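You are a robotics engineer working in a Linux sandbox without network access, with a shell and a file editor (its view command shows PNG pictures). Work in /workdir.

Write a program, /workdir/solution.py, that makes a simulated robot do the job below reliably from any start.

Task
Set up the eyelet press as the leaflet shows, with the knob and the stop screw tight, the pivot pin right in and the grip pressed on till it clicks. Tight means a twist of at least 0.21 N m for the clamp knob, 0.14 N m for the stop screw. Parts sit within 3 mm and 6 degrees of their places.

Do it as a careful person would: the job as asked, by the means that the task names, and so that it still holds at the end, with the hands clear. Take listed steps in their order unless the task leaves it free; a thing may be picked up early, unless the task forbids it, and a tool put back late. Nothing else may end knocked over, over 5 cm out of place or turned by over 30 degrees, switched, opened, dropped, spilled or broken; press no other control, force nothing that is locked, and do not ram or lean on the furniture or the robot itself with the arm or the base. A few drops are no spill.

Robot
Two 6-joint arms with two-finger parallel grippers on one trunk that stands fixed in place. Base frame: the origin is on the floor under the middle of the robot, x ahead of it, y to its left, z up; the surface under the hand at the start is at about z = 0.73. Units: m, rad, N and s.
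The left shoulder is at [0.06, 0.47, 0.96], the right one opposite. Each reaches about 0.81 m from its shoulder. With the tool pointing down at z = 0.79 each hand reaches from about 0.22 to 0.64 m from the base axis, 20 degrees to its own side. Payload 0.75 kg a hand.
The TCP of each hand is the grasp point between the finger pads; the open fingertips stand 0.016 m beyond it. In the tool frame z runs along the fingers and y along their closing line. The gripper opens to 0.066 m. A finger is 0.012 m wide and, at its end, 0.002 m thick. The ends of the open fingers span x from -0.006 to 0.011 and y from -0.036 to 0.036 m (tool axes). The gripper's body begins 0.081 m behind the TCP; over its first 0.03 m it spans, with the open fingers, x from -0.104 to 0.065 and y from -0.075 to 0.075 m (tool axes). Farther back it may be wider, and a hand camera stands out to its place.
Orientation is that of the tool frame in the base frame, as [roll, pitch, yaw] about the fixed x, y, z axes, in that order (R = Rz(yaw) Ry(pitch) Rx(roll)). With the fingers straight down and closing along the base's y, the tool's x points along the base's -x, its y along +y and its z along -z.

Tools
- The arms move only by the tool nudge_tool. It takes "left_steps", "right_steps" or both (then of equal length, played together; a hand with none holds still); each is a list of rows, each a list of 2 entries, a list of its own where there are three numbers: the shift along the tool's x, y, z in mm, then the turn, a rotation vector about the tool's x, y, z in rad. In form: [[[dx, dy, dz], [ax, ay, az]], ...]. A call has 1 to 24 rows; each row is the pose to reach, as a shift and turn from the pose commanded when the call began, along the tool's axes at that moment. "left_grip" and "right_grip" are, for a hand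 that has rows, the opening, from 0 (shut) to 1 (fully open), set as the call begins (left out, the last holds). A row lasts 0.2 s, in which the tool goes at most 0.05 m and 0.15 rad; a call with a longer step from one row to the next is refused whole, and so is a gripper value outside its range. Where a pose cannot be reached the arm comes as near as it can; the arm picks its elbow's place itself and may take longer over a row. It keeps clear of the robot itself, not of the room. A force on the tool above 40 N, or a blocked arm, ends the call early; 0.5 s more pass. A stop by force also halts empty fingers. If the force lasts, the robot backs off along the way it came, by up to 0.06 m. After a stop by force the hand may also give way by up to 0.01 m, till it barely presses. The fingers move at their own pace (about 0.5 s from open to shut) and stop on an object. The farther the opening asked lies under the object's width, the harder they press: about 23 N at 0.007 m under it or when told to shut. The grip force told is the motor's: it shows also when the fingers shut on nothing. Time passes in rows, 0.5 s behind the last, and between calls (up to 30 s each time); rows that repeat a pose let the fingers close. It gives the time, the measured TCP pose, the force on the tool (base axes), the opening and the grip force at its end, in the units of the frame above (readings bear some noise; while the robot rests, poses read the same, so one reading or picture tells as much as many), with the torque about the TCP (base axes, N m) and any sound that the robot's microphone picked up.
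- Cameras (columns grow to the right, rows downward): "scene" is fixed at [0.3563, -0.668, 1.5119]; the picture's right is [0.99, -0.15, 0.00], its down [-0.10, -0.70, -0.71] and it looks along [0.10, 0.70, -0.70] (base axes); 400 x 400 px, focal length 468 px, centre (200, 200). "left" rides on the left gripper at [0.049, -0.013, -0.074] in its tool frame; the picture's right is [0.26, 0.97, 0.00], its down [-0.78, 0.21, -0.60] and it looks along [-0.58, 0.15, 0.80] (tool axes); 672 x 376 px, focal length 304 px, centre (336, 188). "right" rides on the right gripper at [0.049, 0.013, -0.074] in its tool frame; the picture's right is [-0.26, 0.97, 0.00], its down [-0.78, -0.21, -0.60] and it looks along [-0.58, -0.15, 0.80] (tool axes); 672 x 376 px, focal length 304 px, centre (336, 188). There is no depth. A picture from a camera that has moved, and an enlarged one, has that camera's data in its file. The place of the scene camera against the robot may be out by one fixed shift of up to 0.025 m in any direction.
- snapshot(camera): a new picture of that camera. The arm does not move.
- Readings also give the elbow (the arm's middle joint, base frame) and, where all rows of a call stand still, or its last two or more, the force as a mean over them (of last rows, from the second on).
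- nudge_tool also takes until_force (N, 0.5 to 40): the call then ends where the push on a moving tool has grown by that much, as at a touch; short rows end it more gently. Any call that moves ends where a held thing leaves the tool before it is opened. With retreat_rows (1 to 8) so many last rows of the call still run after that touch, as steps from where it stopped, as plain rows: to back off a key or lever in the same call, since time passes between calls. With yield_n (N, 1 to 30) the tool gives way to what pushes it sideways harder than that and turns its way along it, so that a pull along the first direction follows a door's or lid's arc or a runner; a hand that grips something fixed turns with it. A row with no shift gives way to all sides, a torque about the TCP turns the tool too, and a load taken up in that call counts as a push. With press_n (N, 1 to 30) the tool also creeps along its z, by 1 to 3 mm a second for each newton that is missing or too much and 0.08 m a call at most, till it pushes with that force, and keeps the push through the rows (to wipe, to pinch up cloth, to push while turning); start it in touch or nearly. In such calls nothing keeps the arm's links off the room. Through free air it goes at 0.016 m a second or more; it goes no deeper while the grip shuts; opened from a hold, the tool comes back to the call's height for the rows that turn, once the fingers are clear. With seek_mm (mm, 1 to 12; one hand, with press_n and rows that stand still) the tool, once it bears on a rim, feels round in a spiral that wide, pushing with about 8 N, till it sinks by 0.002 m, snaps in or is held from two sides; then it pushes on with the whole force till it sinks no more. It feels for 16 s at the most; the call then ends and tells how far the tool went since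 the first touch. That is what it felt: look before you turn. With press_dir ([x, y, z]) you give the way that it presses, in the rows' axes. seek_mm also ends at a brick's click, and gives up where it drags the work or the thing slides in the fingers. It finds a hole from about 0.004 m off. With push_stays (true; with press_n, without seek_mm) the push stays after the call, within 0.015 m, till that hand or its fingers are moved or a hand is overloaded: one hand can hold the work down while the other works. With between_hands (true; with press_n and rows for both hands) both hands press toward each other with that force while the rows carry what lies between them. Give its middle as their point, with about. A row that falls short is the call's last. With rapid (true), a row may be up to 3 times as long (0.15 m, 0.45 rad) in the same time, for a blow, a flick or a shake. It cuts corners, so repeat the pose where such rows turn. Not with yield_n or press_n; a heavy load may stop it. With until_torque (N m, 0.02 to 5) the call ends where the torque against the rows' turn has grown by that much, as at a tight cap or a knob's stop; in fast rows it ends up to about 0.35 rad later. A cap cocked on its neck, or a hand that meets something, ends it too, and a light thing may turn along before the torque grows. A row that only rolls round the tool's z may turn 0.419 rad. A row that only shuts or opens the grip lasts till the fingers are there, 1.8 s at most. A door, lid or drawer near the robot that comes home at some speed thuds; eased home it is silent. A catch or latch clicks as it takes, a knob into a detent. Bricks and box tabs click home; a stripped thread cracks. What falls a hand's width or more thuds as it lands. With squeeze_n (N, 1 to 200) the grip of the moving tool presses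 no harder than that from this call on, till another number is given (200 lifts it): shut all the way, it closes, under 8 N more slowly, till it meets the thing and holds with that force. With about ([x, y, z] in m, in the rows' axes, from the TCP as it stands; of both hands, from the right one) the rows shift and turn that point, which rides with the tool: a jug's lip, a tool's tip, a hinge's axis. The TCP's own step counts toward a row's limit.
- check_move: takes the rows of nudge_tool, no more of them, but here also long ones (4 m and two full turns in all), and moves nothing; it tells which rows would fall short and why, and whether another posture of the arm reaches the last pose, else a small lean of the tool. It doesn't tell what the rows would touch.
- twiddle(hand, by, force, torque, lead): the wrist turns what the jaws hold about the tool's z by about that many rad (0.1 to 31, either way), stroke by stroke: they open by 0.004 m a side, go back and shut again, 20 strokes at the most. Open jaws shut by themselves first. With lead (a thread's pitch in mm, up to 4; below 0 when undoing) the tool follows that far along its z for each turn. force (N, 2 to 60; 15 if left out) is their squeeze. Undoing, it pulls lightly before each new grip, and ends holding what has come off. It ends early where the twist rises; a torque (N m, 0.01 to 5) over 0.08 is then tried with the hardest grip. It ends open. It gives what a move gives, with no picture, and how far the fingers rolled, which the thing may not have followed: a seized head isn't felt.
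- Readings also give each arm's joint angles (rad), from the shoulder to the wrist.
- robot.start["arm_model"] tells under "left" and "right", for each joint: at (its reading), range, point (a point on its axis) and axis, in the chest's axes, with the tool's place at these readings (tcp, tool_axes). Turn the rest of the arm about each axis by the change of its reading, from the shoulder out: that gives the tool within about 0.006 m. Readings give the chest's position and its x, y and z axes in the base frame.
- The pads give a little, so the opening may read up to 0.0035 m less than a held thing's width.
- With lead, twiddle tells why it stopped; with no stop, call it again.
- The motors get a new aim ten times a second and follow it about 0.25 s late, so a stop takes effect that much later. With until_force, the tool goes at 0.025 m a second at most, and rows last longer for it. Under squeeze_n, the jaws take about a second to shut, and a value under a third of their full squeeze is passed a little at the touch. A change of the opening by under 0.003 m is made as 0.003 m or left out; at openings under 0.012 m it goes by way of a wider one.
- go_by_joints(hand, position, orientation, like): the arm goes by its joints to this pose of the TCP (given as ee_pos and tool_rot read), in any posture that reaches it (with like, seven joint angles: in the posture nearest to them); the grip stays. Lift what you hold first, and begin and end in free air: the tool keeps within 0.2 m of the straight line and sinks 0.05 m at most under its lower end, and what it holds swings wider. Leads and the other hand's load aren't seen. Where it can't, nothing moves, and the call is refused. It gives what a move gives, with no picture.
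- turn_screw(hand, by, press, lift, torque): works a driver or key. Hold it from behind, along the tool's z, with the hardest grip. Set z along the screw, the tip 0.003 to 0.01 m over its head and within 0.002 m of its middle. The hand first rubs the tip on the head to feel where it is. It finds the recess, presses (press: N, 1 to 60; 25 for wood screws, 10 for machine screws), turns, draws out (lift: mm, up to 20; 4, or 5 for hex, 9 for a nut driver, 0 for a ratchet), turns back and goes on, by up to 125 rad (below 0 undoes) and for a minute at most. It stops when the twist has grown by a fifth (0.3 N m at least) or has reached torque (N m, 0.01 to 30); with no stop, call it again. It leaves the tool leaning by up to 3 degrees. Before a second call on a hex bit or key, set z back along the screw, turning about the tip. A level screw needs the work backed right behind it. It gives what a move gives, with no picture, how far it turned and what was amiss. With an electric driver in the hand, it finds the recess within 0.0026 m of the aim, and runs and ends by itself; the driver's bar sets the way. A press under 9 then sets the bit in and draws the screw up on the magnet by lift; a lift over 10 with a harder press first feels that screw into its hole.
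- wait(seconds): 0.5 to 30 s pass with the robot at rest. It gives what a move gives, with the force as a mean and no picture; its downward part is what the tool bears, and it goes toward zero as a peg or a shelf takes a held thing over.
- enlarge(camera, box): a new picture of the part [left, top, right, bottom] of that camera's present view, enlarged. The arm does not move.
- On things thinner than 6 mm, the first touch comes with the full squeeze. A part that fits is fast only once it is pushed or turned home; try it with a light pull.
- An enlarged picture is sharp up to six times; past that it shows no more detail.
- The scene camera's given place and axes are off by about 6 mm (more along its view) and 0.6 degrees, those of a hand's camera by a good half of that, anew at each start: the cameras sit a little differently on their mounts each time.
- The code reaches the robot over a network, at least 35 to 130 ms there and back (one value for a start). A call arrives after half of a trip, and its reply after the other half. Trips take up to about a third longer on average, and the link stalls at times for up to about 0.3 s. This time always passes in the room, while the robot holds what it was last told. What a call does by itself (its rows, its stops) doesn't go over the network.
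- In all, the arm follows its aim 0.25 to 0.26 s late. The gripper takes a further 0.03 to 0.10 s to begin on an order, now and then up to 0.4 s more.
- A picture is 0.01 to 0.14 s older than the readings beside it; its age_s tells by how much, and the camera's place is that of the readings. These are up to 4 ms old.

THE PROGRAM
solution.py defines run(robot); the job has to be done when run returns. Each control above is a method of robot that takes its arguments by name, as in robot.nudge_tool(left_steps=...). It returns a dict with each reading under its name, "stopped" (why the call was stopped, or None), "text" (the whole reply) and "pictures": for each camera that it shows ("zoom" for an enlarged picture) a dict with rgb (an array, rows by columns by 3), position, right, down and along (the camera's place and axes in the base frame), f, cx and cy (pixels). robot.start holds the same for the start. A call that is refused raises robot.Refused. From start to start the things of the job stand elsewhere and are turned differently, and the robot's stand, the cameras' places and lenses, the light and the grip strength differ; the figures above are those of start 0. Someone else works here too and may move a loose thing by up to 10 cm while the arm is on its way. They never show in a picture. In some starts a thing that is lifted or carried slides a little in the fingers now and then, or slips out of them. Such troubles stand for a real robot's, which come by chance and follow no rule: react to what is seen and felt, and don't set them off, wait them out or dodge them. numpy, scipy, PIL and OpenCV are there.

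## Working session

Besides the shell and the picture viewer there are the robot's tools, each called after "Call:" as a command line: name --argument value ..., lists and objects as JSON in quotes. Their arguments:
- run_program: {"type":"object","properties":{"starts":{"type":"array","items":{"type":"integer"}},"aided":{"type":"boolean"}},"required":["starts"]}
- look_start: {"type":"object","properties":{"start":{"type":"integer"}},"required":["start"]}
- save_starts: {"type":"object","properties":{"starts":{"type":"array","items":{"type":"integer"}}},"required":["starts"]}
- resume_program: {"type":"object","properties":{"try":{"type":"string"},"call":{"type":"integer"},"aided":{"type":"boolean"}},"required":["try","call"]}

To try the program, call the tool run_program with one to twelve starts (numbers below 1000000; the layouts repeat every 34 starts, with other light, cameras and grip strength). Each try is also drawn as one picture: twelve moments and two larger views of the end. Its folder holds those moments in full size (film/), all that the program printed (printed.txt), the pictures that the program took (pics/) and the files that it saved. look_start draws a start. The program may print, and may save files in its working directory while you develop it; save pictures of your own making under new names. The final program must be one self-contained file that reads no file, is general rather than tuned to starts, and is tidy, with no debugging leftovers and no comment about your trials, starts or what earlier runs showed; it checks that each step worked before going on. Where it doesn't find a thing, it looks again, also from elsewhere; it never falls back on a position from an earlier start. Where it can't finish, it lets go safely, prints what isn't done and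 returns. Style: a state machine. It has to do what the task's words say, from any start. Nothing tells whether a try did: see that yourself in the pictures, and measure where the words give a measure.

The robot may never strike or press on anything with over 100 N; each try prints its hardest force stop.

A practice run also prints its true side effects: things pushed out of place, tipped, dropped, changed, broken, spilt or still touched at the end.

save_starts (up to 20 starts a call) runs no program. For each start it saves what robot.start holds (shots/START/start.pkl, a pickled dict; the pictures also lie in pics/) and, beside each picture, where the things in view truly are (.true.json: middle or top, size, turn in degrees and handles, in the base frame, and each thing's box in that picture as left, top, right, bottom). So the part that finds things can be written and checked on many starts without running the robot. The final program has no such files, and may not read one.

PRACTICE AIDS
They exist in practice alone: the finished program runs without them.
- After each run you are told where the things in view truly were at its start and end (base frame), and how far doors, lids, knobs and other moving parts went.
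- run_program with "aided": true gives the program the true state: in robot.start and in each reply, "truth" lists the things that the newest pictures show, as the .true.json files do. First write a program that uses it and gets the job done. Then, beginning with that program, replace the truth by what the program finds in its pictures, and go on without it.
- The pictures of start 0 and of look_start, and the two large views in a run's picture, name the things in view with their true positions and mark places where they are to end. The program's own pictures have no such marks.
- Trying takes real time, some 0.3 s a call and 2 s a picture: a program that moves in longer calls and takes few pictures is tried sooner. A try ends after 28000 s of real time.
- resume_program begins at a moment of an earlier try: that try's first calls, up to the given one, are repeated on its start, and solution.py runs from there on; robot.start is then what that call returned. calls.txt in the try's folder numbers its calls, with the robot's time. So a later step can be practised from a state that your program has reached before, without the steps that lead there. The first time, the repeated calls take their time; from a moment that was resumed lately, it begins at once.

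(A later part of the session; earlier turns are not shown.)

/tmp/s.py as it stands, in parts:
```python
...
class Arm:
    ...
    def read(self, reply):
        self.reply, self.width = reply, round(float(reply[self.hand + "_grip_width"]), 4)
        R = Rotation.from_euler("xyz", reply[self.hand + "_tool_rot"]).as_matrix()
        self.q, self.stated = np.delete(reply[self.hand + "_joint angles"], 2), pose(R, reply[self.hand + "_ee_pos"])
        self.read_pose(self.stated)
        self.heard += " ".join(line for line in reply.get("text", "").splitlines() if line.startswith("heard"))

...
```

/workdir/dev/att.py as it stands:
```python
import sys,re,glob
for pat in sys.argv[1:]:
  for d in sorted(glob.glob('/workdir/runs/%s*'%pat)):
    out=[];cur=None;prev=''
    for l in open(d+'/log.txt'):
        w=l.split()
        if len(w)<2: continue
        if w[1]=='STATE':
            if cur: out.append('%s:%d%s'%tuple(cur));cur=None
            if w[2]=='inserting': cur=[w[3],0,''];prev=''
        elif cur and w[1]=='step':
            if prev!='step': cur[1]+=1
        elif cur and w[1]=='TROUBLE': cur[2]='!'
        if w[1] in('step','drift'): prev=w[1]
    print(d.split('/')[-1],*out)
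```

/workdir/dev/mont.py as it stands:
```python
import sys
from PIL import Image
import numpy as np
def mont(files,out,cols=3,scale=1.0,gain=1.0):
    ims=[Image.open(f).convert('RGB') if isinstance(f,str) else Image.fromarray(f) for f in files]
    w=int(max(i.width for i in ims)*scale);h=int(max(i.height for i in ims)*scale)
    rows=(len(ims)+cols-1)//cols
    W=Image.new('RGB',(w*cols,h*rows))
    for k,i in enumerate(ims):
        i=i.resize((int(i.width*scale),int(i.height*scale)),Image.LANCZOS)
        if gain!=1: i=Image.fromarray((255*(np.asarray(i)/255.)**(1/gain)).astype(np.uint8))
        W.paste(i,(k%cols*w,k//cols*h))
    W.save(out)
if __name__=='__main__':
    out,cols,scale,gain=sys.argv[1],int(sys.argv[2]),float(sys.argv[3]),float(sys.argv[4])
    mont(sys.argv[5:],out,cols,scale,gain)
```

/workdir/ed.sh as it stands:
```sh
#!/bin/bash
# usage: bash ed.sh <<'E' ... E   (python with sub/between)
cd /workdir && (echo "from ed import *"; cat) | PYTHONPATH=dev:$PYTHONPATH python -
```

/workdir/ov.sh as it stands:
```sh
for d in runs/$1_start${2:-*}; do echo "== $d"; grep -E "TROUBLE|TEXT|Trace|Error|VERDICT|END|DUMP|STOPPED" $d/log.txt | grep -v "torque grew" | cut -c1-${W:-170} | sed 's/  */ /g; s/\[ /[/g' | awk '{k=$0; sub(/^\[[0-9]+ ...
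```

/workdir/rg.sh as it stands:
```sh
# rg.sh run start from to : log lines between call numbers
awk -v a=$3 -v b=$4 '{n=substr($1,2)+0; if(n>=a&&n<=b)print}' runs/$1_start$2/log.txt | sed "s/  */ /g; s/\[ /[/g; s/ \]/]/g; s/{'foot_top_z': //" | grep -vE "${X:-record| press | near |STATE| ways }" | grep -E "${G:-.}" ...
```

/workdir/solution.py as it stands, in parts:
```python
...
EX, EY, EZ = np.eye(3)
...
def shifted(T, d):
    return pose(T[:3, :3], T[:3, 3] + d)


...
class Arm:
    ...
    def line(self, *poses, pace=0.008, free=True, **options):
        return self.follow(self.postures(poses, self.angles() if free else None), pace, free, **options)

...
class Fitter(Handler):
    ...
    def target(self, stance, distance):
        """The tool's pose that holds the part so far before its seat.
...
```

```bash
cd /workdir; grep -h "ways.* shoe" runs/051_start*/log.txt | sed 's/np.float64//g; s/[()]//g' | python -c "
import sys,re,numpy as np
d=[];h=[]
for l in sys.stdin:
    v=[float(x) for x in re.findall(r'\d\.\d+',l.split('shoe')[1])]
    if 'held' in l: h.append((max(v[:2])-max(v[2:]),max(v[:2])))
    else: d.append((max(v[0],v[2])-max(v[1],v[3]),max(v[0],v[2])))
print(len(d),np.round(sorted(d)[:8],2).tolist());print(len(h),np.round(sorted(h)[:8],2).tolist())"; grep -H "passed its limit" runs/051_start*/log.txt | cut -c1-110; python dev/att.py 051
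```

```text
55 [[-0.04, 0.34], [0.02, 0.14], [0.07, 0.78], [0.08, 0.75], [0.09, 0.63], [0.09, 0.72], [0.09, 0.76], [0.09, 0.84]]
59 [[0.02, 0.52], [0.03, 0.41], [0.09, 0.86], [0.09, 0.87], [0.09, 0.81], [0.1, 0.83], [0.1, 0.81], [0.11, 0.82]]
runs/051_start81/log.txt:[332] STOPPED nudge_tool stopped in row 22 (left hand): the force on the tool passed 
runs/051_start83/log.txt:[551] STOPPED nudge_tool stopped in row 8 (right hand): the force on the tool passed 
runs/051_start85/log.txt:[555] STOPPED nudge_tool stopped in row 3 (right hand): the force on the tool passed 
runs/051_start86/log.txt:[356] STOPPED nudge_tool stopped in row 22 (left hand): the force on the tool passed 
051_start104 shoe:1 die:2 knob:1 screw:1 spring:1 ram:1 lever:1 pin:1 grip:1
051_start107 shoe:1 die:1 knob:1 screw:1 spring:1 ram:1 lever:1 pin:1 grip:4
051_start108 shoe:2 die:1 knob:1 screw:3 spring:1 ram:2 lever:1 pin:2 grip:1
051_start69 shoe:1 die:1 knob:1 screw:1 spring:1 ram:1 lever:1 pin:1 grip:1
051_start73 shoe:1 die:2 knob:1 screw:1 spring:1 ram:1 lever:1 pin:1 grip:1
051_start75 shoe:1 die:1 knob:1 screw:1 spring:1 ram:1 lever:1 pin:1 grip:1
051_start80 shoe:1 die:2 knob:1 screw:3 spring:1 ram:1 lever:1 pin:1 grip:1
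051_start81 shoe:1! shoe:1 die:1 knob:1 screw:1 spring:1 ram:1 lever:1 pin:1 grip:1
051_start83 shoe:2 die:1 knob:1 screw:1 spring:1 ram:1 lever:3 pin:1 grip:1
051_start85 shoe:1 die:1 knob:1 screw:1 spring:2 ram:1 lever:2 pin:1 grip:2
051_start86 shoe:1 die:1 knob:1 screw:1 spring:1 ram:2 lever:2 pin:1 grip:1
051_start87 shoe:1 die:1 knob:1 screw:2 spring:1 ram:1 lever:1 pin:1 grip:1
```

```bash
cd /workdir && W=120 bash ov.sh 051 107; n=$(grep -m1 "STATE inserting grip" runs/051_start107/log.txt | tr -d '[' | cut -d']' -f1); X="record| press | near | ways |TRUE|STATE cho|inspect" W=130 bash rg.sh 051 107 $n 2000 | head -90
```

```text
== runs/051_start107
[72] DUMP sur real 133 robot 80
[875] TEXT ['right hand out of reach, approached as far as the arm can: row 1 (row 1: the arm would meet the other arm; 
[899] TROUBLE the grip has not clicked 
[920] STOPPED nudge_tool stopped in row 3 (right hand): the arm was blocked (hand on something outside); the commanded p
[924] TROUBLE the grip has not clicked 
[944] STOPPED nudge_tool stopped in row 4 (right hand): the arm was blocked (hand on something outside); the commanded p
[948] TROUBLE the grip has not clicked 
[969] STOPPED nudge_tool stopped in row 3 (right hand): the arm was blocked (hand on something outside); the commanded p
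[969] TEXT ['heard: snap']
[1025] TROUBLE the pin is not right in 
[1054] VERDICT shoe [-2 1 -1] die [-1 1 -1] knob [-1 1 -1] screw [-1 1 -1] spring [-1 1 -1] ram [0 1 -1] lever [-
[1054] END t 2770.5 {'shoe': 0.75, 'die': 0.5, 'knob': 0.25, 'screw': 0.5, 'spring': 0.5, 'ram': 0.5, 'lever': 1.0, 'gri
[1054] DUMP end real 1842 robot 1626
[829] STATE fetching grip
[829] PLAN grip r c0.1+0.0 t32
[829] STATE inserting grip
[834] gauge swing 0.296 39 [-0.02 -0.01 0.57] [0. 0. 0.11 0.11 0.11 0.11 0.11 0.15 0.22 0.3 0.29 0.29 0.25 0.25 0.18 0.14 0.14 0.1
[834] drift [1.31 -2.07 1.6] off [-3.48 -0. -2.17]
[838] step 28.8 0 33 [-1.69 0.1 -3.42]
[839] step 28.8 4 32.9 [-1.61 0.09 -1.89]
[841] gauge swing 0.227 32 [-0.02 -0.01 0.69] [0. 0. 0.06 0.08 0.08 0.08 0.07 0.09 0.1 0.23 0.23 0.22 0.22 0.19 0.15 0.13 0.12 0.0
[841] drift [-0. 0. 0.] off [-1.11 -0. -0.85]
[845] gauge swing 0.754 199 [-0.17 -0.08 -0.] [0.26 0.26 0.26 0.22 0.24 0.25 0.25 0.75 0.75 0.75 0.75 0.74 0.73 0.73 0.73 0.32 0.3
[845] drift [0.72 -0.32 1.11] off [-2.03 -0.01 -3.05]
[849] step 28.8 0 34.4 [-1.29 0.07 0.04]
[850] step 28.8 4 34.1 [-0.83 0.05 -0.02]
[852] gauge swing 0.301 38 [-0.01 -0.01 0.93] [0. 0. 0.04 0.1 0.09 0.09 0.11 0.11 0.15 0.21 0.3 0.28 0.27 0.27 0.22 0.22 0.14 0.14
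[852] drift [2.29 -1.68 1.68] off [-2.88 -0. -0.97]
[854] gauge swing 0.75 194 [-0.05 -0.01 0.18] [0.23 0.25 0.24 0.23 0.27 0.27 0.29 0.75 0.75 0.75 0.75 0.75 0.75 0.75 0.74 0.35 0.3
[854] drift [2.2 -1.84 0.11] off [-3.39 -0.01 0.38]
[858] step 28.8 0 33.1 [-2.08 0.1 -3.13]
[859] step 28.8 4 33 [-1.42 0.07 -3.08]
[861] gauge swing 0.244 32 [-0.02 -0.01 0.37] [0. 0.01 0.07 0.07 0.07 0.09 0.09 0.09 0.24 0.23 0.23 0.23 0.2 0.14 0.13 0.12 0.08 0
[861] drift [-0. 0. 0.] off [-1.7 -0. -3.2]
[863] gauge swing 0.775 196 [-0.01 0.01 -0.16] [0.24 0.22 0.21 0.26 0.26 0.3 0.77 0.77 0.77 0.77 0.78 0.77 0.77 0.77 0.34 0.33 0.2
[863] drift [0.58 -0.63 1.27] off [-1.76 0. -4.47]
[867] step 28.8 0 31.9 [0.08 -0. 0.68]
[868] step 28.8 4 17.5 [-1.12 0.06 1.07]
[869] step 22.6 0 21.2 [-0.07 0. 0.62]
[870] step 16.5 0 21.4 [1.02 -0.05 1.59]
[871] step 16.5 4 0.854 [-0.75 0.04 0.7]
[871] STATE releasing grip
[872] step 0 4 0.561 [0.34 -0.02 -0.25]
[873] step 0 8 0.308 [0.01 -0. -0.41]
[874] step 0 11 -0.472 [0.07 -0. -0.01]
[875] TEXT ['right hand out of reach, approached as far as the arm can: row 1 (row 1: the arm would meet the other arm; short by 0
[877] step 0 14 -2.76 [-0.4 0.02 -1.79]
[883] STATE checking grip
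[890] seated lever 0.879 751 [0.06 -0. 0.1] [0.31 0.19 -0.8] 0.928
[890] seated grip 0.726 1048 [-0.03 -0.58 -0.21] [0.01 0.01 -0.75] 0.973
[890] STATE pressing grip
[894] poke 4 [-0.12 -2.68 0.66] [13.07 -13.48 -4.3]
[895] poke 7 [-0.78 -2.03 -2.13] [13.17 -19.03 -2.4]
[896] poke 10 [0.03 -2.05 0.76] [-7.7 -15.74 -5.1]
[897] MOVED lever by [4.99 0.34 0.] tilt 91 91 since 896
[897] MOVED grip by [13.04 -0.11 -1.] tilt 91 92 since 896
[897] poke 13 [-2.96 66.68 5.34] [-9.17 1.66 -2.2]
[899] TROUBLE the grip has not clicked 
[899] STATE recovering grip
[899] STATE checking lever
[906] seated lever 0.84 1165 [0.04 -0.15 0.01] [0.16 0.11 1.75] 0.853
[906] STATE checking grip
[912] seated lever 0.731 1135 [0.02 -0.06 0.17] [0.23 0.16 -0.24] 0.961
[912] seated grip 0.726 955 [-0.27 -1.78 -0.1] [1.25 0.86 1.09] 0.983
[912] STATE pressing grip
[918] poke 8 [-0.33 -2.28 -0.64] [8.18 -17.34 -6.5]
[919] poke 14 [-0.42 -2.21 -0.34] [0.07 -22.69 -5.1]
[920] STOPPED nudge_tool stopped in row 3 (right hand): the arm was blocked (hand on something outside); the commanded pose is now
[922] poke 20 [-0.81 -3.64 2.13] [-1.67 0.73 -0.7]
[924] TROUBLE the grip has not clicked 
[924] STATE recovering grip
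[924] STATE checking lever
[932] seated lever 0.857 1136 [-0.13 -0.05 0.] [0.17 0.12 -0.13] 0.803
[932] STATE checking grip
[939] seated lever 0.838 547 [-0.23 -0.11 -0.02] [-0.99 -0.64 1.84] 0.878
[939] seated grip 0.791 497 [-0.06 -0.42 -0.63] [3.47 2.42 0.36] 0.928
[939] STATE pressing grip
[943] poke 12 [-0.67 -2.71 1.4] [-0.44 -21.28 -6.3]
[944] STOPPED nudge_tool stopped in row 4 (right hand): the arm was blocked (hand on something outside); the commanded pose is now
[946] poke 21 [-0.88 -4. 1.69] [-0.07 1. -0.1]
[948] TROUBLE the grip has not clicked 
[948] STATE recovering grip
[948] STATE checking lever
[955] seated lever 0.854 1129 [-0.05 -0.2 0.03] [0.27 0.18 1.68] 0.927
[955] STATE checking grip
[961] seated lever 0.822 1155 [0.01 -0.54 0.13] [0.24 0.15 1.6] 0.952
[961] seated grip 0.8 935 [0.25 -0.42 -0.38] [0.76 0.53 -0.15] 0.967
[961] STATE pressing grip
[968] MOVED grip by [-2.22 0.25 0.] tilt 91 91 since 967
[968] poke 16 [-2.66 -1.83 -0.6] [7.67 -30.83 -6.4]
[969] MOVED grip by [-1.68 1.09 1.] tilt 91 91 since 968
[969] STOPPED nudge_tool stopped in row 3 (right hand): the arm was blocked (hand on something outside); the commanded pose is now
[969] TEXT ['heard: snap']
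[971] poke 28 [-4.95 -2.38 -2.82] [7.58 -3.01 -3.6]
[973] STATE checking grip
[980] seated lever 0.732 949 [0.01 -0.41 0.04] [0.29 0.19 0.7] 0.937
[980] seated grip 0.786 923 [-0.2 0.01 -0.03] [0.6 0.39 0.53] 0.995
[980] STATE straightening grip
[985] straighten [-2.18 0. 0.] [0.81 0.17 0.37] -0.5
[989] STATE checking grip
[996] seated lever 0.809 1168 [-0.05 -0.63 0.02] [0.43 0.3 -1.48] 0.984
[996] seated grip 0.79 909 [-0.23 0.35 0.16] [0.32 0.21 0.1] 0.987
[996] STATE checking shoe
```

```bash
cd /workdir && python - <<'E'
import glob,re
import collections
C=collections.Counter()
for f in sorted(glob.glob('runs/04[3-9]_start*/log.txt')+glob.glob('runs/05*_start*/log.txt')):
    L=open(f).read().split('\n')
    k=[i for i,l in enumerate(L) if 'STATE releasing grip' in l]
    if not k: continue
    i0=[i for i,l in enumerate(L) if 'STATE inserting grip' in l][0]
    s=[i for i,l in enumerate(L) if i>i0 and 'snap' in l]
    if not s: print(f,'no snap'); continue
    nxt=next(l for l in L[s[0]:] if ' step ' in l or ' poke ' in l).split()
    n=sum('STATE pressing grip' in l for l in L)
    tag=('step '+nxt[2]+' '+nxt[3]) if nxt[1]=='step' else 'poke '+nxt[2]+' n%d'%n
    C[tag]+=1
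    if nxt[1]=='poke': print(f[5:-8],tag,[re.sub(r' +',' ',l.split('] ',1)[1]) for l in L[k[0]:s[0]] if ' step ' in l][-2:],' '.join(nxt[3:]))
print(sorted(C.items()))
E
grep -n -A28 "^def best_poke" src/j_hold.py; grep -n -A10 "^def grip_shape" src/c_models.py; sed -n 20,48p src/j_hold.py
```

```text
043_start15 poke 10 n1 ['step 0 2 0.185 [-1.36 0.01 0.47]'] [-0.79 0.37 0.72] [ 14.44 -13.41 -7.7 ]
043_start16 poke 7 n1 ['step 0 2 -0.308 [-3.45 -0.1 -0.75]'] [-0.09 -0.61 1.05] [15.01 -6.71 -8.9 ]
043_start2 poke 16 n1 ['step 0 2 -0.578 [-0.71 0.02 -0.07]'] [-0.79 0.47 0.69] [ 23.23 -25.97 -8.9 ]
047_start8 poke 16 n1 ['step 0 11 8.03 [-5.04 0.19 -0.26]', 'step 0 14 8.02 [-5.14 0.2 -0.26]'] [ 0.46 -0.9 0.66] [ 19.4 -22.36 -10.3 ]
048_start13 poke 13 n1 ['step 0 11 -6.64 [-3.67 0.04 1.71]', 'step 0 14 -8.87 [-3.72 0.04 1.73]'] [0.33 1.52 1.31] [ 20.57 -14. -7.8 ]
050_start79 poke 19 n1 ['step 0 4 0.574 [-3.45 0.04 2.04]'] [0.76 1.83 1.52] [ -3.89 -27.53 5.3 ]
051_start107 poke 28 n4 ['step 0 11 -0.472 [ 0.07 -0. -0.01]', 'step 0 14 -2.76 [-0.4 0.02 -1.79]'] [-4.95 -2.38 -2.82] [ 7.58 -3.01 -3.6 ]
[('poke 10 n1', 1), ('poke 13 n1', 1), ('poke 16 n1', 2), ('poke 19 n1', 1), ('poke 28 n4', 1), ('poke 7 n1', 1), ('step 0 11', 26), ('step 0 14', 9), ('step 0 8', 9)]
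231:def best_poke(name, P, spaces):
232-    """The easiest stance in which shut fingertips bear on the rear end of a part that sits at P."""
233-    rear, options = P @ REARS[name], []
234-    place = Place(rear, [rear[:3, 2] * 0.015], seated=True)
235-    for hand, lean in itertools.product(spaces, range(-60, 61, 15)):
236-        R = tool_axes(0, lean * DEG)
237-        tip = np.array([2.6 + 4.9 * np.sign(lean), 0, 16.2]) * MM
238-        hold = Hold(inv(pose(R, -R @ tip)), 0)
239-        for stance in [Stance(hand, hold, A @ inv(hold.G), place) for A in alike("pin", rear)]:
240-            if stance.cost < math.inf:
241-                cost = stance.cost + stance.passage(spaces[hand], [np.zeros(3)] + place.exits, 0) + 2 * (lean / 60) ** 2
242-                options += [(-cost, stance)] * bool(cost < math.inf)
243-    return next(iter(best_of(options, 1)), None)
156:def grip_shape():
157-    r = V(10.67)
158-    s = turned_shape([(V(9.33), 0), (r, V(0.86)), (r, V(60.08)), (V(7.13), 64)])
159-    s.hole(V(6.06), 0, pose(rot(EX * math.pi)))
160-    return s.done()
161-
162-
163-def lever_shape():
164-    """Origin in the eye; z runs to the tang, y along the eye, x up."""
165-    s = Shape(0.8)
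166-    h, w, shoulder, tang, end = V(7.64), V(6.05), V(138.18), V(4.72), V(172.9)

NOTCH = 7.5
FORWARD = rot(-EZ * 90 * DEG) @ LEVEL
SEATS = {"shoe": Seat("press", None, (0.4, 0, 14.3), EX, 58.5, 53.4), "die": Seat("shoe", None, (0.4, 0, 14.2), -EZ, 13.3, 9.8, 1),
         "knob": Seat("shoe", None, (-59.85, 0, 5.6), -EZ, 22, 18, 15.5), "screw": Seat("press", None, (0, -38, 111), -EZ, 13, 9, 5.2),
         "spring": Seat("press", None, (0, 0, 120), -EZ, 7, 3), "ram": Seat("press", None, (0, 0, 46), -EZ, 106, 100),
         "lever": Seat("press", FORWARD, (0, 44, 164), (0, 1, -0.17), 29, 24, hands=["right"], dip=3),
         "pin": Seat("press", rot(EZ * math.pi) @ LEVEL, (14.5, 44, 164), EX, 33, 29, 8, hands=["left"]),
         "grip": Seat("lever", FORWARD, (0, -95.5, 164), EY, 38, 33.3, 18.5)}
# Where each part may be pinched: how far along it (mm), its width there (mm), and the cost of that choice.
PINCHES = {"shoe": [(-50, 29.8, 0), (-60, 29.8, 2), (-35, 29.8, 0), (-20, 29.8, 1)],
           "die": [(15, 22, 0), (17.5, 22, 0.5), (12, 22, 1.5), (4, 12.3, 4)],
           "knob": [(32.5, 27.2, 0), (35.5, 27.2, 1.5), (29, 27.2, 2), (11, 5.4, 7)],
           "screw": [(28, 21.2, 0), (31, 21.2, 2), (15, 10.5, 5)], "spring": [(17, 21.5, 0)],
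           "ram": [(105, 26, 0), (70, 13.9, 4)], "lever": [(78, 12.1, 0), (92, 12.1, 3), (82, 15.3, 1), (95, 15.3, 2)],
           "pin": [(39.5, 17.8, 0), (43, 17.8, 1.5)], "grip": [(31, 21.3, 0), (42, 21.3, 2)]}
REARS = {"shoe": pose(rot(-EY * 90 * DEG), (-0.086, 0, 0.005)), "pin": pose(None, (0, 0, 0.047)), "grip": pose(None, (0, 0, 0.064))}
END_ON = {"shoe": 0, "spring": 0, "die": 1, "lever": 20}
DEPTHS = {"shoe": (13,), "lever": (7, 11.5, 13.5)}


class Hold:
    """A way to hold a part: the part's pose G in the tool's frame, and its width between the fingers.

    A hold that is only planned has to leave some leeway, since it will come out a little differently.
    """

    def __init__(self, G, width, cost=0.0, firm=False, planned=True):
        self.G, self.width, self.cost, self.firm = G, width, cost, firm
```

```bash
cd /workdir && X="record| press | near | ways |TRUE|STATE cho" W=125 bash rg.sh 051 83 538 575; echo; X="record| press | near | ways |TRUE|STATE cho" W=125 bash rg.sh 051 85 540 566; X="record| press | near | ways |TRUE|STATE cho" W=125 bash rg.sh 051 81 326 336
```

```text
[539] inspect lever 0.836 352 [0.17 0.01 -0.14] [0.02 0.03 -0.02] 11.8
[539] drift [0. 0. 0.] off [-0.76 -0.19 -1.1]
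[544] gauge 0.804 206 [0.13 0.81 -3.01] [0.7 0.71 0.7 0.67 0.71 0.7 0.8 0.8 0.67 0.59 0.57 0.54 0.51 0.48 0.42]
[544] drift [0.43 0.2 0.2] off [-1.2 -0.17 -0.98]
[548] step 19.5 0 19.8 [-0.91 -0.26 -1.56]
[549] step 12.3 0 13.7 [-0.8 -0.29 -1.68]
[550] step 5.17 0 6.45 [0.38 -0.27 -1.59]
[551] STOPPED nudge_tool stopped in row 8 (right hand): the force on the tool passed its limit at 40 N (the readings are from
[553] step -2 0 6.44 [0.54 -0.75 -4.4]
[555] inspect lever 0.8 349 [-0.43 -0.03 0.76] [0.13 3.38 -0.11] 11.8
[555] drift [0. 0. 0.] off [0.6 -0.16 -0.93]
[557] gauge 0.798 205 [-0.65 1.07 0.64] [0.63 0.65 0.66 0.63 0.64 0.64 0.65 0.8 0.8 0.68 0.58 0.59 0.55 0.53 0.53]
[557] drift [1.03 0.11 0.74] off [-0.41 -0.3 -1.77]
[561] step 19.5 0 23.6 [0.77 -0.15 -0.86]
[563] inspect lever 0.824 345 [0.02 -0.03 -0.07] [0.04 -0.82 -0.04] 11.8
[563] drift [0. 0. 0.] off [1.8 -0.14 -0.82]
[565] gauge 0.792 196 [0.02 0.66 -0.19] [0.68 0.68 0.65 0.65 0.63 0.63 0.79 0.79 0.79 0.66 0.57 0.54 0.54 0.54 0.45]
[565] drift [0.43 0.11 0.28] off [1.36 -0.19 -1.09]
[567] step 19.5 0 20.5 [-0.51 -0.09 -0.55]
[568] step 12.3 0 14.1 [0.51 0.07 0.4]
[569] step 5.17 0 6.2 [0.3 -0.15 -0.9]
[570] step -2 0 -0.832 [0.46 -0.05 -0.29]
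[571] inspect lever 0.816 343 [0.06 0.03 -0.04] [-0.02 0.19 0.02] 11.8
[571] cradle [0.29 0.64 -0.31]
[571] STATE fetching pin
[571] PLAN pin l c0.7+0.0 t15
[571] STATE inserting pin
[575] inspect pin 0.788 273 [0.3 -0.42 -0.03] [0. 0.13 1.24] 16.4

[543] inspect lever 0.907 226 [0.02 0.01 0.03] [-0.04 0.03 -0.07] 11.8
[545] inspect lever 0.895 218 [0.09 -0.1 0.15] [0.05 0.12 0.08] 11.8
[545] drift [0.21 -0.05 -0.09] off [-0.85 0.12 0.72]
[550] gauge 0.735 203 [0.84 0.93 0.03] [0.64 0.66 0.62 0.61 0.59 0.6 0.6 0.74 0.72 0.61 0.51 0.5 0.47 0.45 0.39]
[550] drift [0.27 0.14 -0.07] off [-0.91 0.11 0.65]
[551] step 19.5 0 20.2 [-0.39 -0.29 -1.73]
[552] step 12.3 0 13.2 [-0.49 -0.38 -2.23]
[553] step 5.17 0 6.94 [-0.16 -0.35 -2.06]
[554] step -2 0 6.55 [1.88 -0.51 -2.98]
[555] STOPPED nudge_tool stopped in row 3 (right hand): the force on the tool passed its limit at 40 N (the readings are from
[557] step -2 3 6.87 [0.99 -0.95 -5.56]
[559] inspect lever 0.9 210 [-0.15 0.02 0.33] [-0.23 -2.79 -0.4] 11.8
[559] drift [0.01 -0.12 -0.33] off [-0.54 -0.68 -4.]
[561] gauge 0.787 207 [1.07 1.08 0.03] [0.68 0.68 0.65 0.65 0.65 0.63 0.79 0.79 0.69 0.67 0.58 0.57 0.54 0.51 0.47]
[561] drift [0.16 0.29 -0.21] off [-0.69 -0.71 -4.19]
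[565] step 19.5 0 19.4 [-1. -0.64 -3.75]
[566] step 12.3 0 12.8 [-0.3 -0.56 -3.3]
[329] stroke 0.267 28 28 26.5 0.485 0.48 [9.3, -13.0, -7.8]
[332] STOPPED nudge_tool stopped in row 22 (left hand): the force on the tool passed its limit at 40 N (the readings are from
[334] stroke 0 17 28 24 0.319 0.38 [3.5, -5.3, -3.3]
[336] STATE checking knob
```

```bash
cd /workdir && bash ed.sh <<'E'
sub('l_','''leaning on it with a force; tells whether the arm was stopped."""
''','''leaning on it with a force; tells whether the arm was stopped.

        The lever goes a little high, so that its nose clears the edge of the floor between the cheeks.
        """
''')
sub('l_','''        stopped = arm.line(self.target(stance, distance), free=False, pace=0.004, push=way * force)''',
'''        stopped = arm.line(shifted(self.target(stance, distance), EZ * 0.0012 * (name == "lever")), free=False, pace=0.004, push=way * force)''')
E
python dev/strip.py && cat dev/head.txt && grep -n "#" solution.py | cut -c1-170 && grep -n -E "^(import|from) |open\(|pickle|truth|print\(" solution.py
```

```text
unused top: []
unused methods: []
unused attrs: []
2954 lines; long: [2444]
"""Sets up the eyelet press in the leaflet's order: shoe, die, clamp knob, stop screw, spring, ram, lever with pin, grip.

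Shapes of the parts are fitted to the edges in the hand cameras' pictures, and the press serves to calibrate both arms.
Grasps and ways are planned round what has been seen. The state machine, Job, is at the end of the file.
"""
28:# ---------------------------------------------------------------- geometry
110:# -------------------------------------------------------------- kinematics
156:# ------------------------------------------------------------------ shapes
505:# ------------------------------------------------------------ edge fitting
732:# ---------------------------------------------------------------- planning
912:# ------------------------------------------------------------- calibration
1000:# -------------------------------------------------------------------- arms
1005:# A joint rests off its command by: a constant, a share of its load, its friction, and friction that grows with the load.
1192:# ----------------------------------------------------------- finding things
1194:# How each thing may rest: the tilt of its z from the vertical, its turns about that z, and the step of heading to try.
1207:# The least and most brightness, redness and yellowness of each thing.
1410:# ----------------------------------------------------------------- looking
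1801:# --------------------------------------------------------- choosing a grasp
1827:# Where each part may be pinched: how far along it (mm), its width there (mm), and the cost of that choice.
2044:# ------------------------------------------------------------------ handling
2047:# The lever stays in its place only once the pin is in, so the two hands fit them together.
2049:# The least twist that counts as tight, the threads' pitch, and how far above its seat a thread catches.
2051:# The tilts in which a part may be put down on the bench.
2296:# ------------------------------------------------------------------- fitting
2300:# From so far above its seat the ram slides down by itself, whereas it would jam if it were drawn out.
2561:# ------------------------------------------------------ checking and securing
2701:# ------------------------------------------------------------------- the job
2703:# The forces with which a part is pushed home while it is held, and afterwards with the fingertips.
2706:# The part that, once fitted, keeps another from being taken out.
6:import collections
7:import contextlib
8:import copy
9:import itertools
10:import math
11:from functools import lru_cache
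13:import cv2
14:import numpy as np
15:from scipy.spatial import ConvexHull
16:from scipy.spatial.distance import cdist
17:from scipy.spatial.transform import Rotation
2377:        """Sees a held part and its seat in one picture, and so learns how far the arm's readings drift from the truth."""
2727:                print("Trouble while fitting the", self.part + ":", str(trouble)[:80])
2946:                print("The", hand, "hand was held up on its way clear:", trouble)
2950:        print("Not fitted, or not confirmed: " + ", ".join(due) if due else "The press is set up.")
```

```bash
cd /workdir && bash ed.sh <<'E'
sub('l_','''        stopped = arm.line(shifted(self.target(stance, distance), EZ * 0.0012 * (name == "lever")), free=False, pace=0.004, push=way * force)''',
'''        T = shifted(self.target(stance, distance), EZ * 0.0012 * (name == "lever"))
        stopped = arm.line(T, free=False, pace=0.004, push=way * force)''')
E
python dev/strip.py && md5sum solution.py
```

```text
unused top: []
unused methods: []
unused attrs: []
2955 lines; long: []
810f22a481b1b712a8cf5a99234b49e4  solution.py
```

Call:
run_program --starts '[110,111,114,117,119,121]'

```text
start 110: the program ran to its end; ended at 2337 s after 874 calls; force stops 0; side effects: none; picture: runs/052_start110/film.png
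truly, at the start (base frame, m): die shoe middle [0.341, -0.14, 0.735], turned 31.0 degrees; eyelet die middle [0.367, 0.142, 0.742], turned -7.0 degrees; return spring middle [0.271, 0.296, 0.743], turned -27.0 degrees; press ram middle [0.492, 0.338, 0.797], turned -90.0 degrees; press lever middle [0.62, -0.186, 0.762], turned 150.0 degrees; pivot pin middle [0.542, -0.138, 0.755], turned -85.0 degrees; clamp knob middle [0.466, 0.166, 0.744], turned 113.0 degrees; stop screw middle [0.417, 0.395, 0.746], turned 93.0 degrees; lever grip middle [0.555, -0.242, 0.759], turned -85.0 degrees; tooling rack middle [0.43, 0.31, 0.752], turned -90.0 degrees; lever rest middle [0.581, -0.194, 0.742], turned -85.0 degrees
truly, at the end (base frame, m): die shoe middle [0.455, 0.017, 0.749], turned -83.0 degrees; eyelet die middle [0.488, 0.021, 0.756], turned -75.0 degrees; return spring middle [0.489, 0.021, 0.863], turned -17.0 degrees; press ram middle [0.488, 0.021, 0.831], turned -135.0 degrees; press lever middle [0.493, -0.018, 0.894], turned 92.0 degrees; pivot pin middle [0.474, 0.063, 0.894], turned -83.0 degrees; clamp knob middle [0.429, 0.014, 0.755], turned 175.0 degrees; stop screw middle [0.493, -0.017, 0.858], turned 121.0 degrees; lever grip middle [0.505, -0.106, 0.893], turned 9.0 degrees; board cover middle [0.515, -0.56, 0.743], turned 7.0 degrees
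Trouble while fitting the screw: the fingers missed the screw
Trouble while fitting the screw: the fingers missed the screw
The press is set up.

start 111: the program ran to its end; ended at 2295 s after 844 calls; force stops 0; side effects: none; picture: runs/052_start111/film.png
truly, at the start (base frame, m): die shoe middle [0.238, 0.01, 0.735], turned 156.0 degrees; eyelet die middle [0.466, 0.291, 0.742], turned -6.0 degrees; return spring middle [0.336, -0.07, 0.757], turned -78.0 degrees; press ram middle [0.345, 0.283, 0.797], turned -76.0 degrees; press lever middle [0.431, -0.247, 0.762], turned 149.0 degrees; pivot pin middle [0.353, -0.197, 0.755], turned -86.0 degrees; clamp knob middle [0.356, 0.179, 0.744], turned -144.0 degrees; stop screw middle [0.333, 0.086, 0.741], turned -108.0 degrees; lever grip middle [0.364, -0.301, 0.759], turned -86.0 degrees; tooling rack middle [0.291, 0.241, 0.752], turned -76.0 degrees; lever rest middle [0.391, -0.254, 0.742], turned -86.0 degrees; eyelet press leaflet middle [0.669, 0.016, 0.863], turned -90.0 degrees
truly, at the end (base frame, m): die shoe middle [0.355, -0.063, 0.749], turned -89.0 degrees; eyelet die middle [0.388, -0.063, 0.756], turned 73.0 degrees; return spring middle [0.389, -0.062, 0.863], turned -26.0 degrees; press ram middle [0.388, -0.062, 0.831], turned -170.0 degrees; press lever middle [0.39, -0.102, 0.894], turned 90.0 degrees; pivot pin middle [0.378, -0.018, 0.894], turned -90.0 degrees; clamp knob middle [0.328, -0.064, 0.755], turned 130.0 degrees; stop screw middle [0.389, -0.1, 0.858], turned 167.0 degrees; lever grip middle [0.392, -0.19, 0.892], turned 4.0 degrees; board cover middle [0.357, -0.643, 0.743], turned 1.0 degrees
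The press is set up.

start 114: the program ran to its end; ended at 2538 s after 979 calls; force stops 0; side effects: none; picture: runs/052_start114/film.png
truly, at the start (base frame, m): die shoe middle [0.366, 0.25, 0.735], turned 102.0 degrees; eyelet die middle [0.637, 0.032, 0.742], turned -174.0 degrees; return spring middle [0.55, 0.238, 0.743], turned -116.0 degrees; press ram middle [0.441, 0.131, 0.797], turned -42.0 degrees; press lever middle [0.644, -0.336, 0.762], turned 134.0 degrees; pivot pin middle [0.583, -0.267, 0.755], turned -101.0 degrees; clamp knob middle [0.615, 0.076, 0.744], turned -67.0 degrees; stop screw middle [0.437, 0.073, 0.753], turned -68.0 degrees; lever grip middle [0.566, -0.371, 0.759], turned -102.0 degrees; tooling rack middle [0.421, 0.066, 0.752], turned -42.0 degrees; rewind button middle [0.371, 0.398, 0.747], turned -79.0 degrees; brake ring middle [0.428, 0.409, 0.751], turned -79.0 degrees; small parts board middle [0.395, 0.428, 0.741], turned -79.0 degrees; button spring middle [0.361, 0.45, 0.745], turned -79.0 degrees
truly, at the end (base frame, m): die shoe middle [0.498, -0.132, 0.749], turned -79.0 degrees; eyelet die middle [0.53, -0.126, 0.756], turned 114.0 degrees; return spring middle [0.531, -0.126, 0.863], turned -109.0 degrees; press ram middle [0.531, -0.126, 0.831], turned -19.0 degrees; press lever middle [0.538, -0.165, 0.894], turned 103.0 degrees; pivot pin middle [0.513, -0.085, 0.894], turned -79.0 degrees; clamp knob middle [0.472, -0.138, 0.755], turned 128.0 degrees; stop screw middle [0.538, -0.163, 0.858], turned -64.0 degrees; lever grip middle [0.555, -0.252, 0.892], turned 14.0 degrees; lower tape shell middle [0.282, 0.685, 0.74], turned -99.0 degrees; spring drum middle [0.417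, 0.461, 0.746], turned -79.0 degrees; rewind button middle [0.371, 0.398, 0.747], turned -79.0 degrees; small parts board middle [0.395, 0.428, 0.741], turned -79.0 degrees; tape spool middle [0.315, 0.772, 0.737], turned -64.0 degrees; brake ring middle [0.428, 0.409, 0.751], turned -79.0 degrees; sewing tape leaflet middle [0.611, 0.644, 0.863], turned -79.0 degrees
Trouble while fitting the die: the die has shifted in the fingers
Trouble while fitting the lever: the lever lies otherwise than was thought
The press is set up.

start 117: the program ran to its end; ended at 2944 s after 1039 calls; force stops 0; side effects: none; picture: runs/052_start117/film.png
truly, at the start (base frame, m): die shoe middle [0.499, 0.147, 0.735], turned -52.0 degrees; eyelet die middle [0.391, 0.29, 0.742], turned 137.0 degrees; return spring middle [0.363, 0.343, 0.743], turned 173.0 degrees; press ram middle [0.396, 0.483, 0.797], turned -88.0 degrees; press lever middle [0.371, -0.061, 0.762], turned 170.0 degrees; pivot pin middle [0.281, -0.042, 0.755], turned -65.0 degrees; clamp knob middle [0.437, 0.433, 0.744], turned 37.0 degrees; stop screw middle [0.308, 0.28, 0.741], turned -25.0 degrees; lever grip middle [0.329, -0.136, 0.759], turned -65.0 degrees; lever rest middle [0.337, -0.082, 0.742], turned -65.0 degrees; tooling rack middle [0.335, 0.452, 0.752], turned -88.0 degrees
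truly, at the end (base frame, m): die shoe middle [0.352, 0.154, 0.749], turned -77.0 degrees; eyelet die middle [0.385, 0.162, 0.756], turned -65.0 degrees; press ram middle [0.384, 0.162, 0.831], turned -156.0 degrees; press lever middle [0.392, 0.123, 0.894], turned 107.0 degrees; pivot pin middle [0.366, 0.202, 0.894], turned -77.0 degrees; clamp knob middle [0.326, 0.148, 0.755], turned -154.0 degrees; stop screw middle [0.393, 0.124, 0.858], turned -33.0 degrees; lever grip middle [0.411, 0.036, 0.892], turned 15.0 degrees; small parts board middle [0.234, 0.712, 0.741], turned -77.0 degrees; tooling rack middle [0.335, 0.452, 0.752], turned -88.0 degrees; board cover middle [0.469, -0.414, 0.743], turned 13.0 degrees
Trouble while fitting the die: the die is not in its seat
Trouble while fitting the die: there is no way to handle the die
Trouble while fitting the die: there is no way to handle the die
Trouble while fitting the die: there is no way to handle the die
Trouble while fitting the die: the die is not made out in the fingers
Trouble while fitting the die: the die is not made out in the fingers
Trouble while fitting the screw: the screw is not where it was
The press is set up.

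start 119: the program ran to its end; ended at 1920 s after 683 calls; force stops 0; side effects: none; picture: runs/052_start119/film.png
truly, at the start (base frame, m): die shoe middle [0.242, 0.116, 0.735], turned 52.0 degrees; eyelet die middle [0.419, 0.479, 0.742], turned -79.0 degrees; return spring middle [0.24, 0.051, 0.743], turned -115.0 degrees; press ram middle [0.329, 0.451, 0.797], turned -72.0 degrees; press lever middle [0.452, -0.078, 0.762], turned 134.0 degrees; pivot pin middle [0.39, -0.009, 0.755], turned -101.0 degrees; clamp knob middle [0.426, 0.317, 0.744], turned 51.0 degrees; stop screw middle [0.291, 0.256, 0.741], turned 36.0 degrees; lever grip middle [0.374, -0.113, 0.759], turned -101.0 degrees; lever rest middle [0.411, -0.075, 0.742], turned -101.0 degrees; tooling rack middle [0.279, 0.405, 0.752], turned -72.0 degrees; eyelet press leaflet middle [0.663, 0.163, 0.863], turned -87.0 degrees
truly, at the end (base frame, m): die shoe middle [0.348, 0.108, 0.749], turned -79.0 degrees; eyelet die middle [0.381, 0.114, 0.756], turned -130.0 degrees; press ram middle [0.38, 0.115, 0.831], turned -163.0 degrees; press lever middle [0.389, 0.076, 0.894], turned 100.0 degrees; pivot pin middle [0.362, 0.156, 0.894], turned -78.0 degrees; clamp knob middle [0.321, 0.102, 0.755], turned -135.0 degrees; stop screw middle [0.388, 0.077, 0.858], turned 160.0 degrees; lever grip middle [0.407, -0.011, 0.892], turned 14.0 degrees; tooling rack middle [0.279, 0.405, 0.752], turned -72.0 degrees; board cover middle [0.453, -0.463, 0.743], turned 12.0 degrees
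Trouble while fitting the screw: the screw is not where it was
The press is set up.

start 121: the program ran to its end; ended at 2150 s after 815 calls; force stops 0; side effects: none; picture: runs/052_start121/film.png
truly, at the start (base frame, m): die shoe middle [0.505, -0.13, 0.735], turned -143.0 degrees; eyelet die middle [0.523, -0.198, 0.742], turned 89.0 degrees; return spring middle [0.236, 0.123, 0.743], turned 154.0 degrees; press ram middle [0.454, 0.077, 0.797], turned -119.0 degrees; press lever middle [0.492, -0.345, 0.762], turned -177.0 degrees; pivot pin middle [0.4, -0.346, 0.755], turned -52.0 degrees; clamp knob middle [0.456, -0.025, 0.744], turned -171.0 degrees; stop screw middle [0.408, -0.012, 0.741], turned 87.0 degrees; lever grip middle [0.467, -0.427, 0.759], turned -52.0 degrees; tooling rack middle [0.386, 0.083, 0.752], turned -119.0 degrees; lever rest middle [0.463, -0.373, 0.742], turned -52.0 degrees; rewind button middle [0.293, 0.355, 0.747], turned -84.0 degrees; brake ring middle [0.351, 0.361, 0.751], turned -84.0 degrees
truly, at the end (base frame, m): die shoe middle [0.376, -0.184, 0.749], turned -83.0 degrees; eyelet die middle [0.409, -0.18, 0.756], turned 129.0 degrees; return spring middle [0.409, -0.181, 0.863], turned 116.0 degrees; press ram middle [0.409, -0.181, 0.831], turned -22.0 degrees; press lever middle [0.414, -0.22, 0.894], turned 100.0 degrees; pivot pin middle [0.396, -0.138, 0.894], turned -84.0 degrees; clamp knob middle [0.35, -0.187, 0.755], turned 101.0 degrees; stop screw middle [0.414, -0.218, 0.858], turned -135.0 degrees; lever grip middle [0.424, -0.308, 0.892], turned 9.0 degrees; lower tape shell middle [0.228, 0.648, 0.74], turned -104.0 degrees; tape spool middle [0.268, 0.732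, 0.737], turned -69.0 degrees; sewing tape leaflet middle [0.553, 0.581, 0.863], turned -84.0 degrees; board cover middle [0.43, -0.762, 0.743], turned 6.0 degrees; lever rest middle [0.463, -0.373, 0.742], turned -52.0 degrees
Trouble while fitting the shoe: the right arm was stopped: the held thing left the tool
The press is set up.
```

```bash
cd /workdir; X="record| press | near |STATE cho| ways " W=140 bash rg.sh 050 68 325 375 | head -50; d=runs/050_start68/dbg; ls $d | awk -F_ '$1>=320 && $1<=345' | tr '\n' ' '; rm -f pics/m1.png; python dev/mont.py pics/m1.png 3 0.6 0.7 $(ls $d/* | awk -F/ '{split($NF,a,"_"); if(a[1]>=325 && a[1]<=345) print}' | head -6)
```

```text
[325] inspect die 0.781 276 [0.5 0.63 0.5] [-0.17 0.54 0.3] 20.4
[325] STATE fetching die
[325] PLAN die r c5.7+0.0 t61
[325] STATE inserting die
[330] inspect die 0.204 285 [7.41 8.51 -5.64] [1.93 63.35 -4.38] 20.4
[330] TROUBLE the die is not made out in the fingers 
[330] STATE recovering die
[331] STATE unloading die
[337] inspect die 0.756 276 [0.04 0.09 0.05] [0.1 0.13 -0.17] 20.4
[343] STATE fetching die
[343] PLAN die r c0.2+3.6 t1 | r c6.1+3.6 t60
[349] at part [-1.07 0.35 0.36]
[350] MOVED die by [-1.71 1.45 0.] tilt 60 61 since 349
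[350] gripped die 20.4 32.6
[352] inspect die 0.771 274 [-0.27 0.6 0.44] [0.31 0.31 -0.53] 20.4
[352] STATE fetching die
[352] PLAN die r c5.9+0.0 t60
[352] STATE inserting die
[358] inspect die 0.156 88 [-1.24 4.36 -13.41] [3.68 77.16 -4.57] 20.4
[358] TROUBLE the die is not made out in the fingers 
[358] STATE recovering die
[359] STATE unloading die
[364] inspect die 0.75 274 [0.01 0.08 -0.04] [-0.04 0.05 0.07] 20.4
[370] STATE fetching die
[370] PLAN die r c0.6+2.0 t6 | r c7.1+2.0 t55
0320_094_sharp_die.jpg 0325_095_held_die.jpg 0330_096_held_die.jpg 0337_097_held_die.jpg 0343_098_sharp_die.jpg 0345_099_sharp_die.jpg 
```

View /workdir/pics/m1.png

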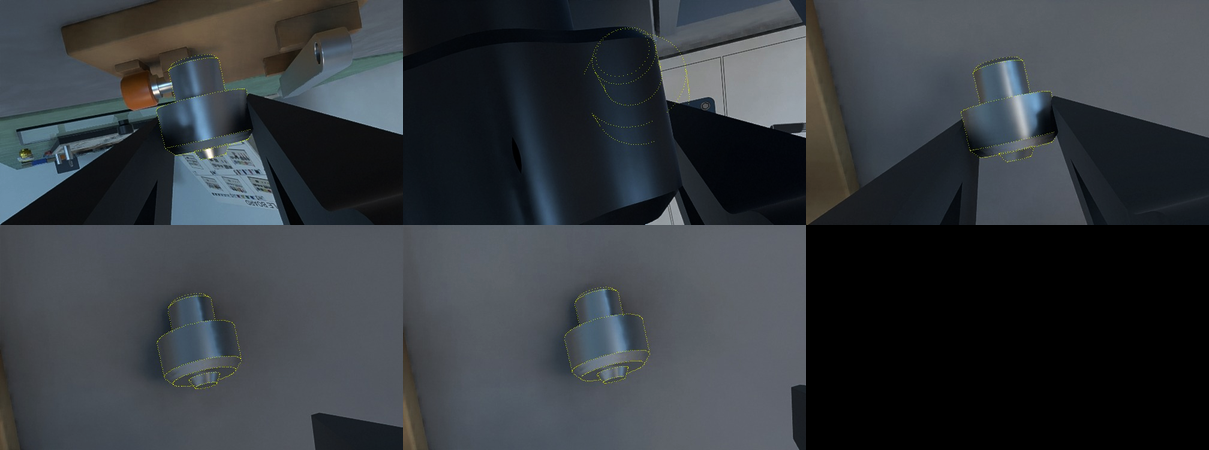

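```bash
cd /workdir && sed -n '/^class Place/,/^def cheapest_chain/p' src/j_hold.py; grep -n -A14 "def screens" src/i_sight.py; grep -n -A12 "def blinded" src/*.py | head -30
```

```text
class Place:
    """A pose P of a part, the shifts by which it gets clear, the hands that may serve it and how far their jaws may slant.

    A part that is let go there comes to rest at the place that it settles to. The rival is where the other arm will be.
    The rolls are the angles by which closing jaws may turn the part about its length, and turn is how far it is to be screwed in.
    """

    def __init__(self, P, exits, hands=HANDS, slant=0.1, seated=False, goal=False, settles=None, rival=None, rolls=(0,), turn=0):
        self.P, self.exits, self.hands, self.slant, self.rival, self.rolls = P, exits, hands, slant, rival, rolls
        self.seated, self.goal, self.settles, self.turn = seated, goal or seated, settles or self, turn


class Stance:
    """The tool's pose T where a hand takes a part from a place or leaves it there."""

    def __init__(self, hand, hold, T, place, roll=0.0):
        self.hand, self.hold, self.T, self.place, self.roll = hand, hold, T, place, roll
        self.q = inverse(hand, T)
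        self.cost = strain(self.q, hold.slack) + (0 if place.seated else 8 * T[2, 1] ** 2) + 60 * roll ** 2
        self.checked, self.opening, self.back = False, OPEN, EZ

    def screwed(self, angle):
        """The stance after the part has been turned clockwise."""
        return Stance(self.hand, self.hold, turned(self.T, -EZ * angle, self.place.P[:3, 3]), self.place)

    def passage(self, space, shifts, width):
        """The worst cost met when the tool is shifted so."""
        worst, last, slack = 0.0, self.q, self.hold.slack
        for d in shifts:
            q = inverse(self.hand, shifted(self.T, d))
            if not comfortable(q, slack) or np.abs(q - last).max() > 0.8:
                return math.inf
            worst, last = max(worst, space.crowding(q, width, self.hold.least) + strain(q, slack) - strain(self.q, slack)), q
            if worst == math.inf:
                break
        return worst

    def blinded(self, space):
        """Whether the press hides the part from the hand's camera while it is held before its seat."""
        T = shifted(self.T, self.place.exits[0])
        return any(shape.hides(apply(back @ T, [PINCH]), apply(back @ T, CAMERA[self.hand][:3, 3]), 0).any()
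                   for shape, back, _ in space.obstacles if shape is SHAPES["press"])

    def check(self, space):
        """Adds the cost of nearby things, and settles how wide the fingers open and how the empty hand comes and goes."""
        self.checked, space = True, copy.copy(space)
        space.rival, space.unbrushed = space.rival or self.place.rival, self.place.seated and SHAPES["press"]
        extra, self.opening = min((space.crowding(self.q, self.hold.width + play, self.hold.least) + cost, self.hold.width + play)
                                  for play, cost in ((0.02, 0), (0.012, 0.5), (0.007, 2)))
        if extra < math.inf:
            ways = [(-self.T[:3, 2], 0), (unit(EZ - self.T[:3, 1] * self.T[2, 1]), 0.7)]
            coming, self.back = min(((self.passage(space, np.outer((0.012, 0.03, 0.06), way), self.opening) + cost, way)
                                     for way, cost in ways), key=lambda option: option[0])
            stops = [np.zeros(3)] + self.place.exits
            shifts = [d for a, b in zip(stops, stops[1:]) for d in np.linspace(a, b, int(norm(b - a) / 0.025) + 2)]
            extra += (coming + self.passage(space, shifts, self.hold.width)) / 2
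            if self.place.seated and self.place.exits:
                extra += 4 * self.blinded(space)
            if self.place.turn:
                extra += self.screwed(self.place.turn).passage(space, stops[:1], self.opening) / 2
        self.cost += extra
        if self.place.seated:
            self.cost += max(self.cost - 5, 0)


def cheapest_chain(name, places, spaces, held=None):
92:    def screens(self, hand, without=()):
93-        """Everything that may stand between a hand's camera and what it looks at."""
94-        other = self.arms[OTHER[hand]]
95-        held = [(SHAPES[name], self.arms[h].tool() @ T) for h, (name, T) in self.held.items() if name not in without]
96-        solid = self.obstacles(tuple(without) + ZONES)
97-        return solid + held + [(jaws_shape(other.width), other.tool()), (SHAPES["palm"], other.tool())]
98-
99-    def vantage(self, hand, point, distance, side=EZ, firmness=3.0, without=(), room=0.035):
100-        """A posture from which the hand's camera sees a point, as nearly as may be from that side."""
101-        mount, here, options = self.calibration.mount[hand], self.arms[hand].angles(), []
102-        gaze = unit((0.5 * SIDE[hand], -0.3, 1) if hand in self.held else (0, -0.22, 1))
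103-        for _ in range(1500):
104-            R = tool_axes(heading(point - SHOULDER[hand]) + self.rng.uniform(-1.7, 1.7), self.rng.uniform(-0.6, 1.6))
105-            R = R @ rot(EZ * self.rng.normal() * 0.8)
106-            sight, stretch = R @ mount[:3, :3] @ gaze, self.rng.uniform(-0.1, 0.9) ** 3
src/j_hold.py:142:    def blinded(self, space):
src/j_hold.py-143-        """Whether the press hides the part from the hand's camera while it is held before its seat."""
src/j_hold.py-144-        T = shifted(self.T, self.place.exits[0])
src/j_hold.py-145-        return any(shape.hides(apply(back @ T, [PINCH]), apply(back @ T, CAMERA[self.hand][:3, 3]), 0).any()
src/j_hold.py-146-                   for shape, back, _ in space.obstacles if shape is SHAPES["press"])
src/j_hold.py-147-
src/j_hold.py-148-    def check(self, space):
src/j_hold.py-149-        """Adds the cost of nearby things, and settles how wide the fingers open and how the empty hand comes and goes."""
src/j_hold.py-150-        self.checked, space = True, copy.copy(space)
src/j_hold.py-151-        space.rival, space.unbrushed = space.rival or self.place.rival, self.place.seated and SHAPES["press"]
src/j_hold.py-152-        extra, self.opening = min((space.crowding(self.q, self.hold.width + play, self.hold.least) + cost, self.hold.width + play)
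src/j_hold.py-153-                                  for play, cost in ((0.02, 0), (0.012, 0.5), (0.007, 2)))
src/j_hold.py-154-        if extra < math.inf:
```

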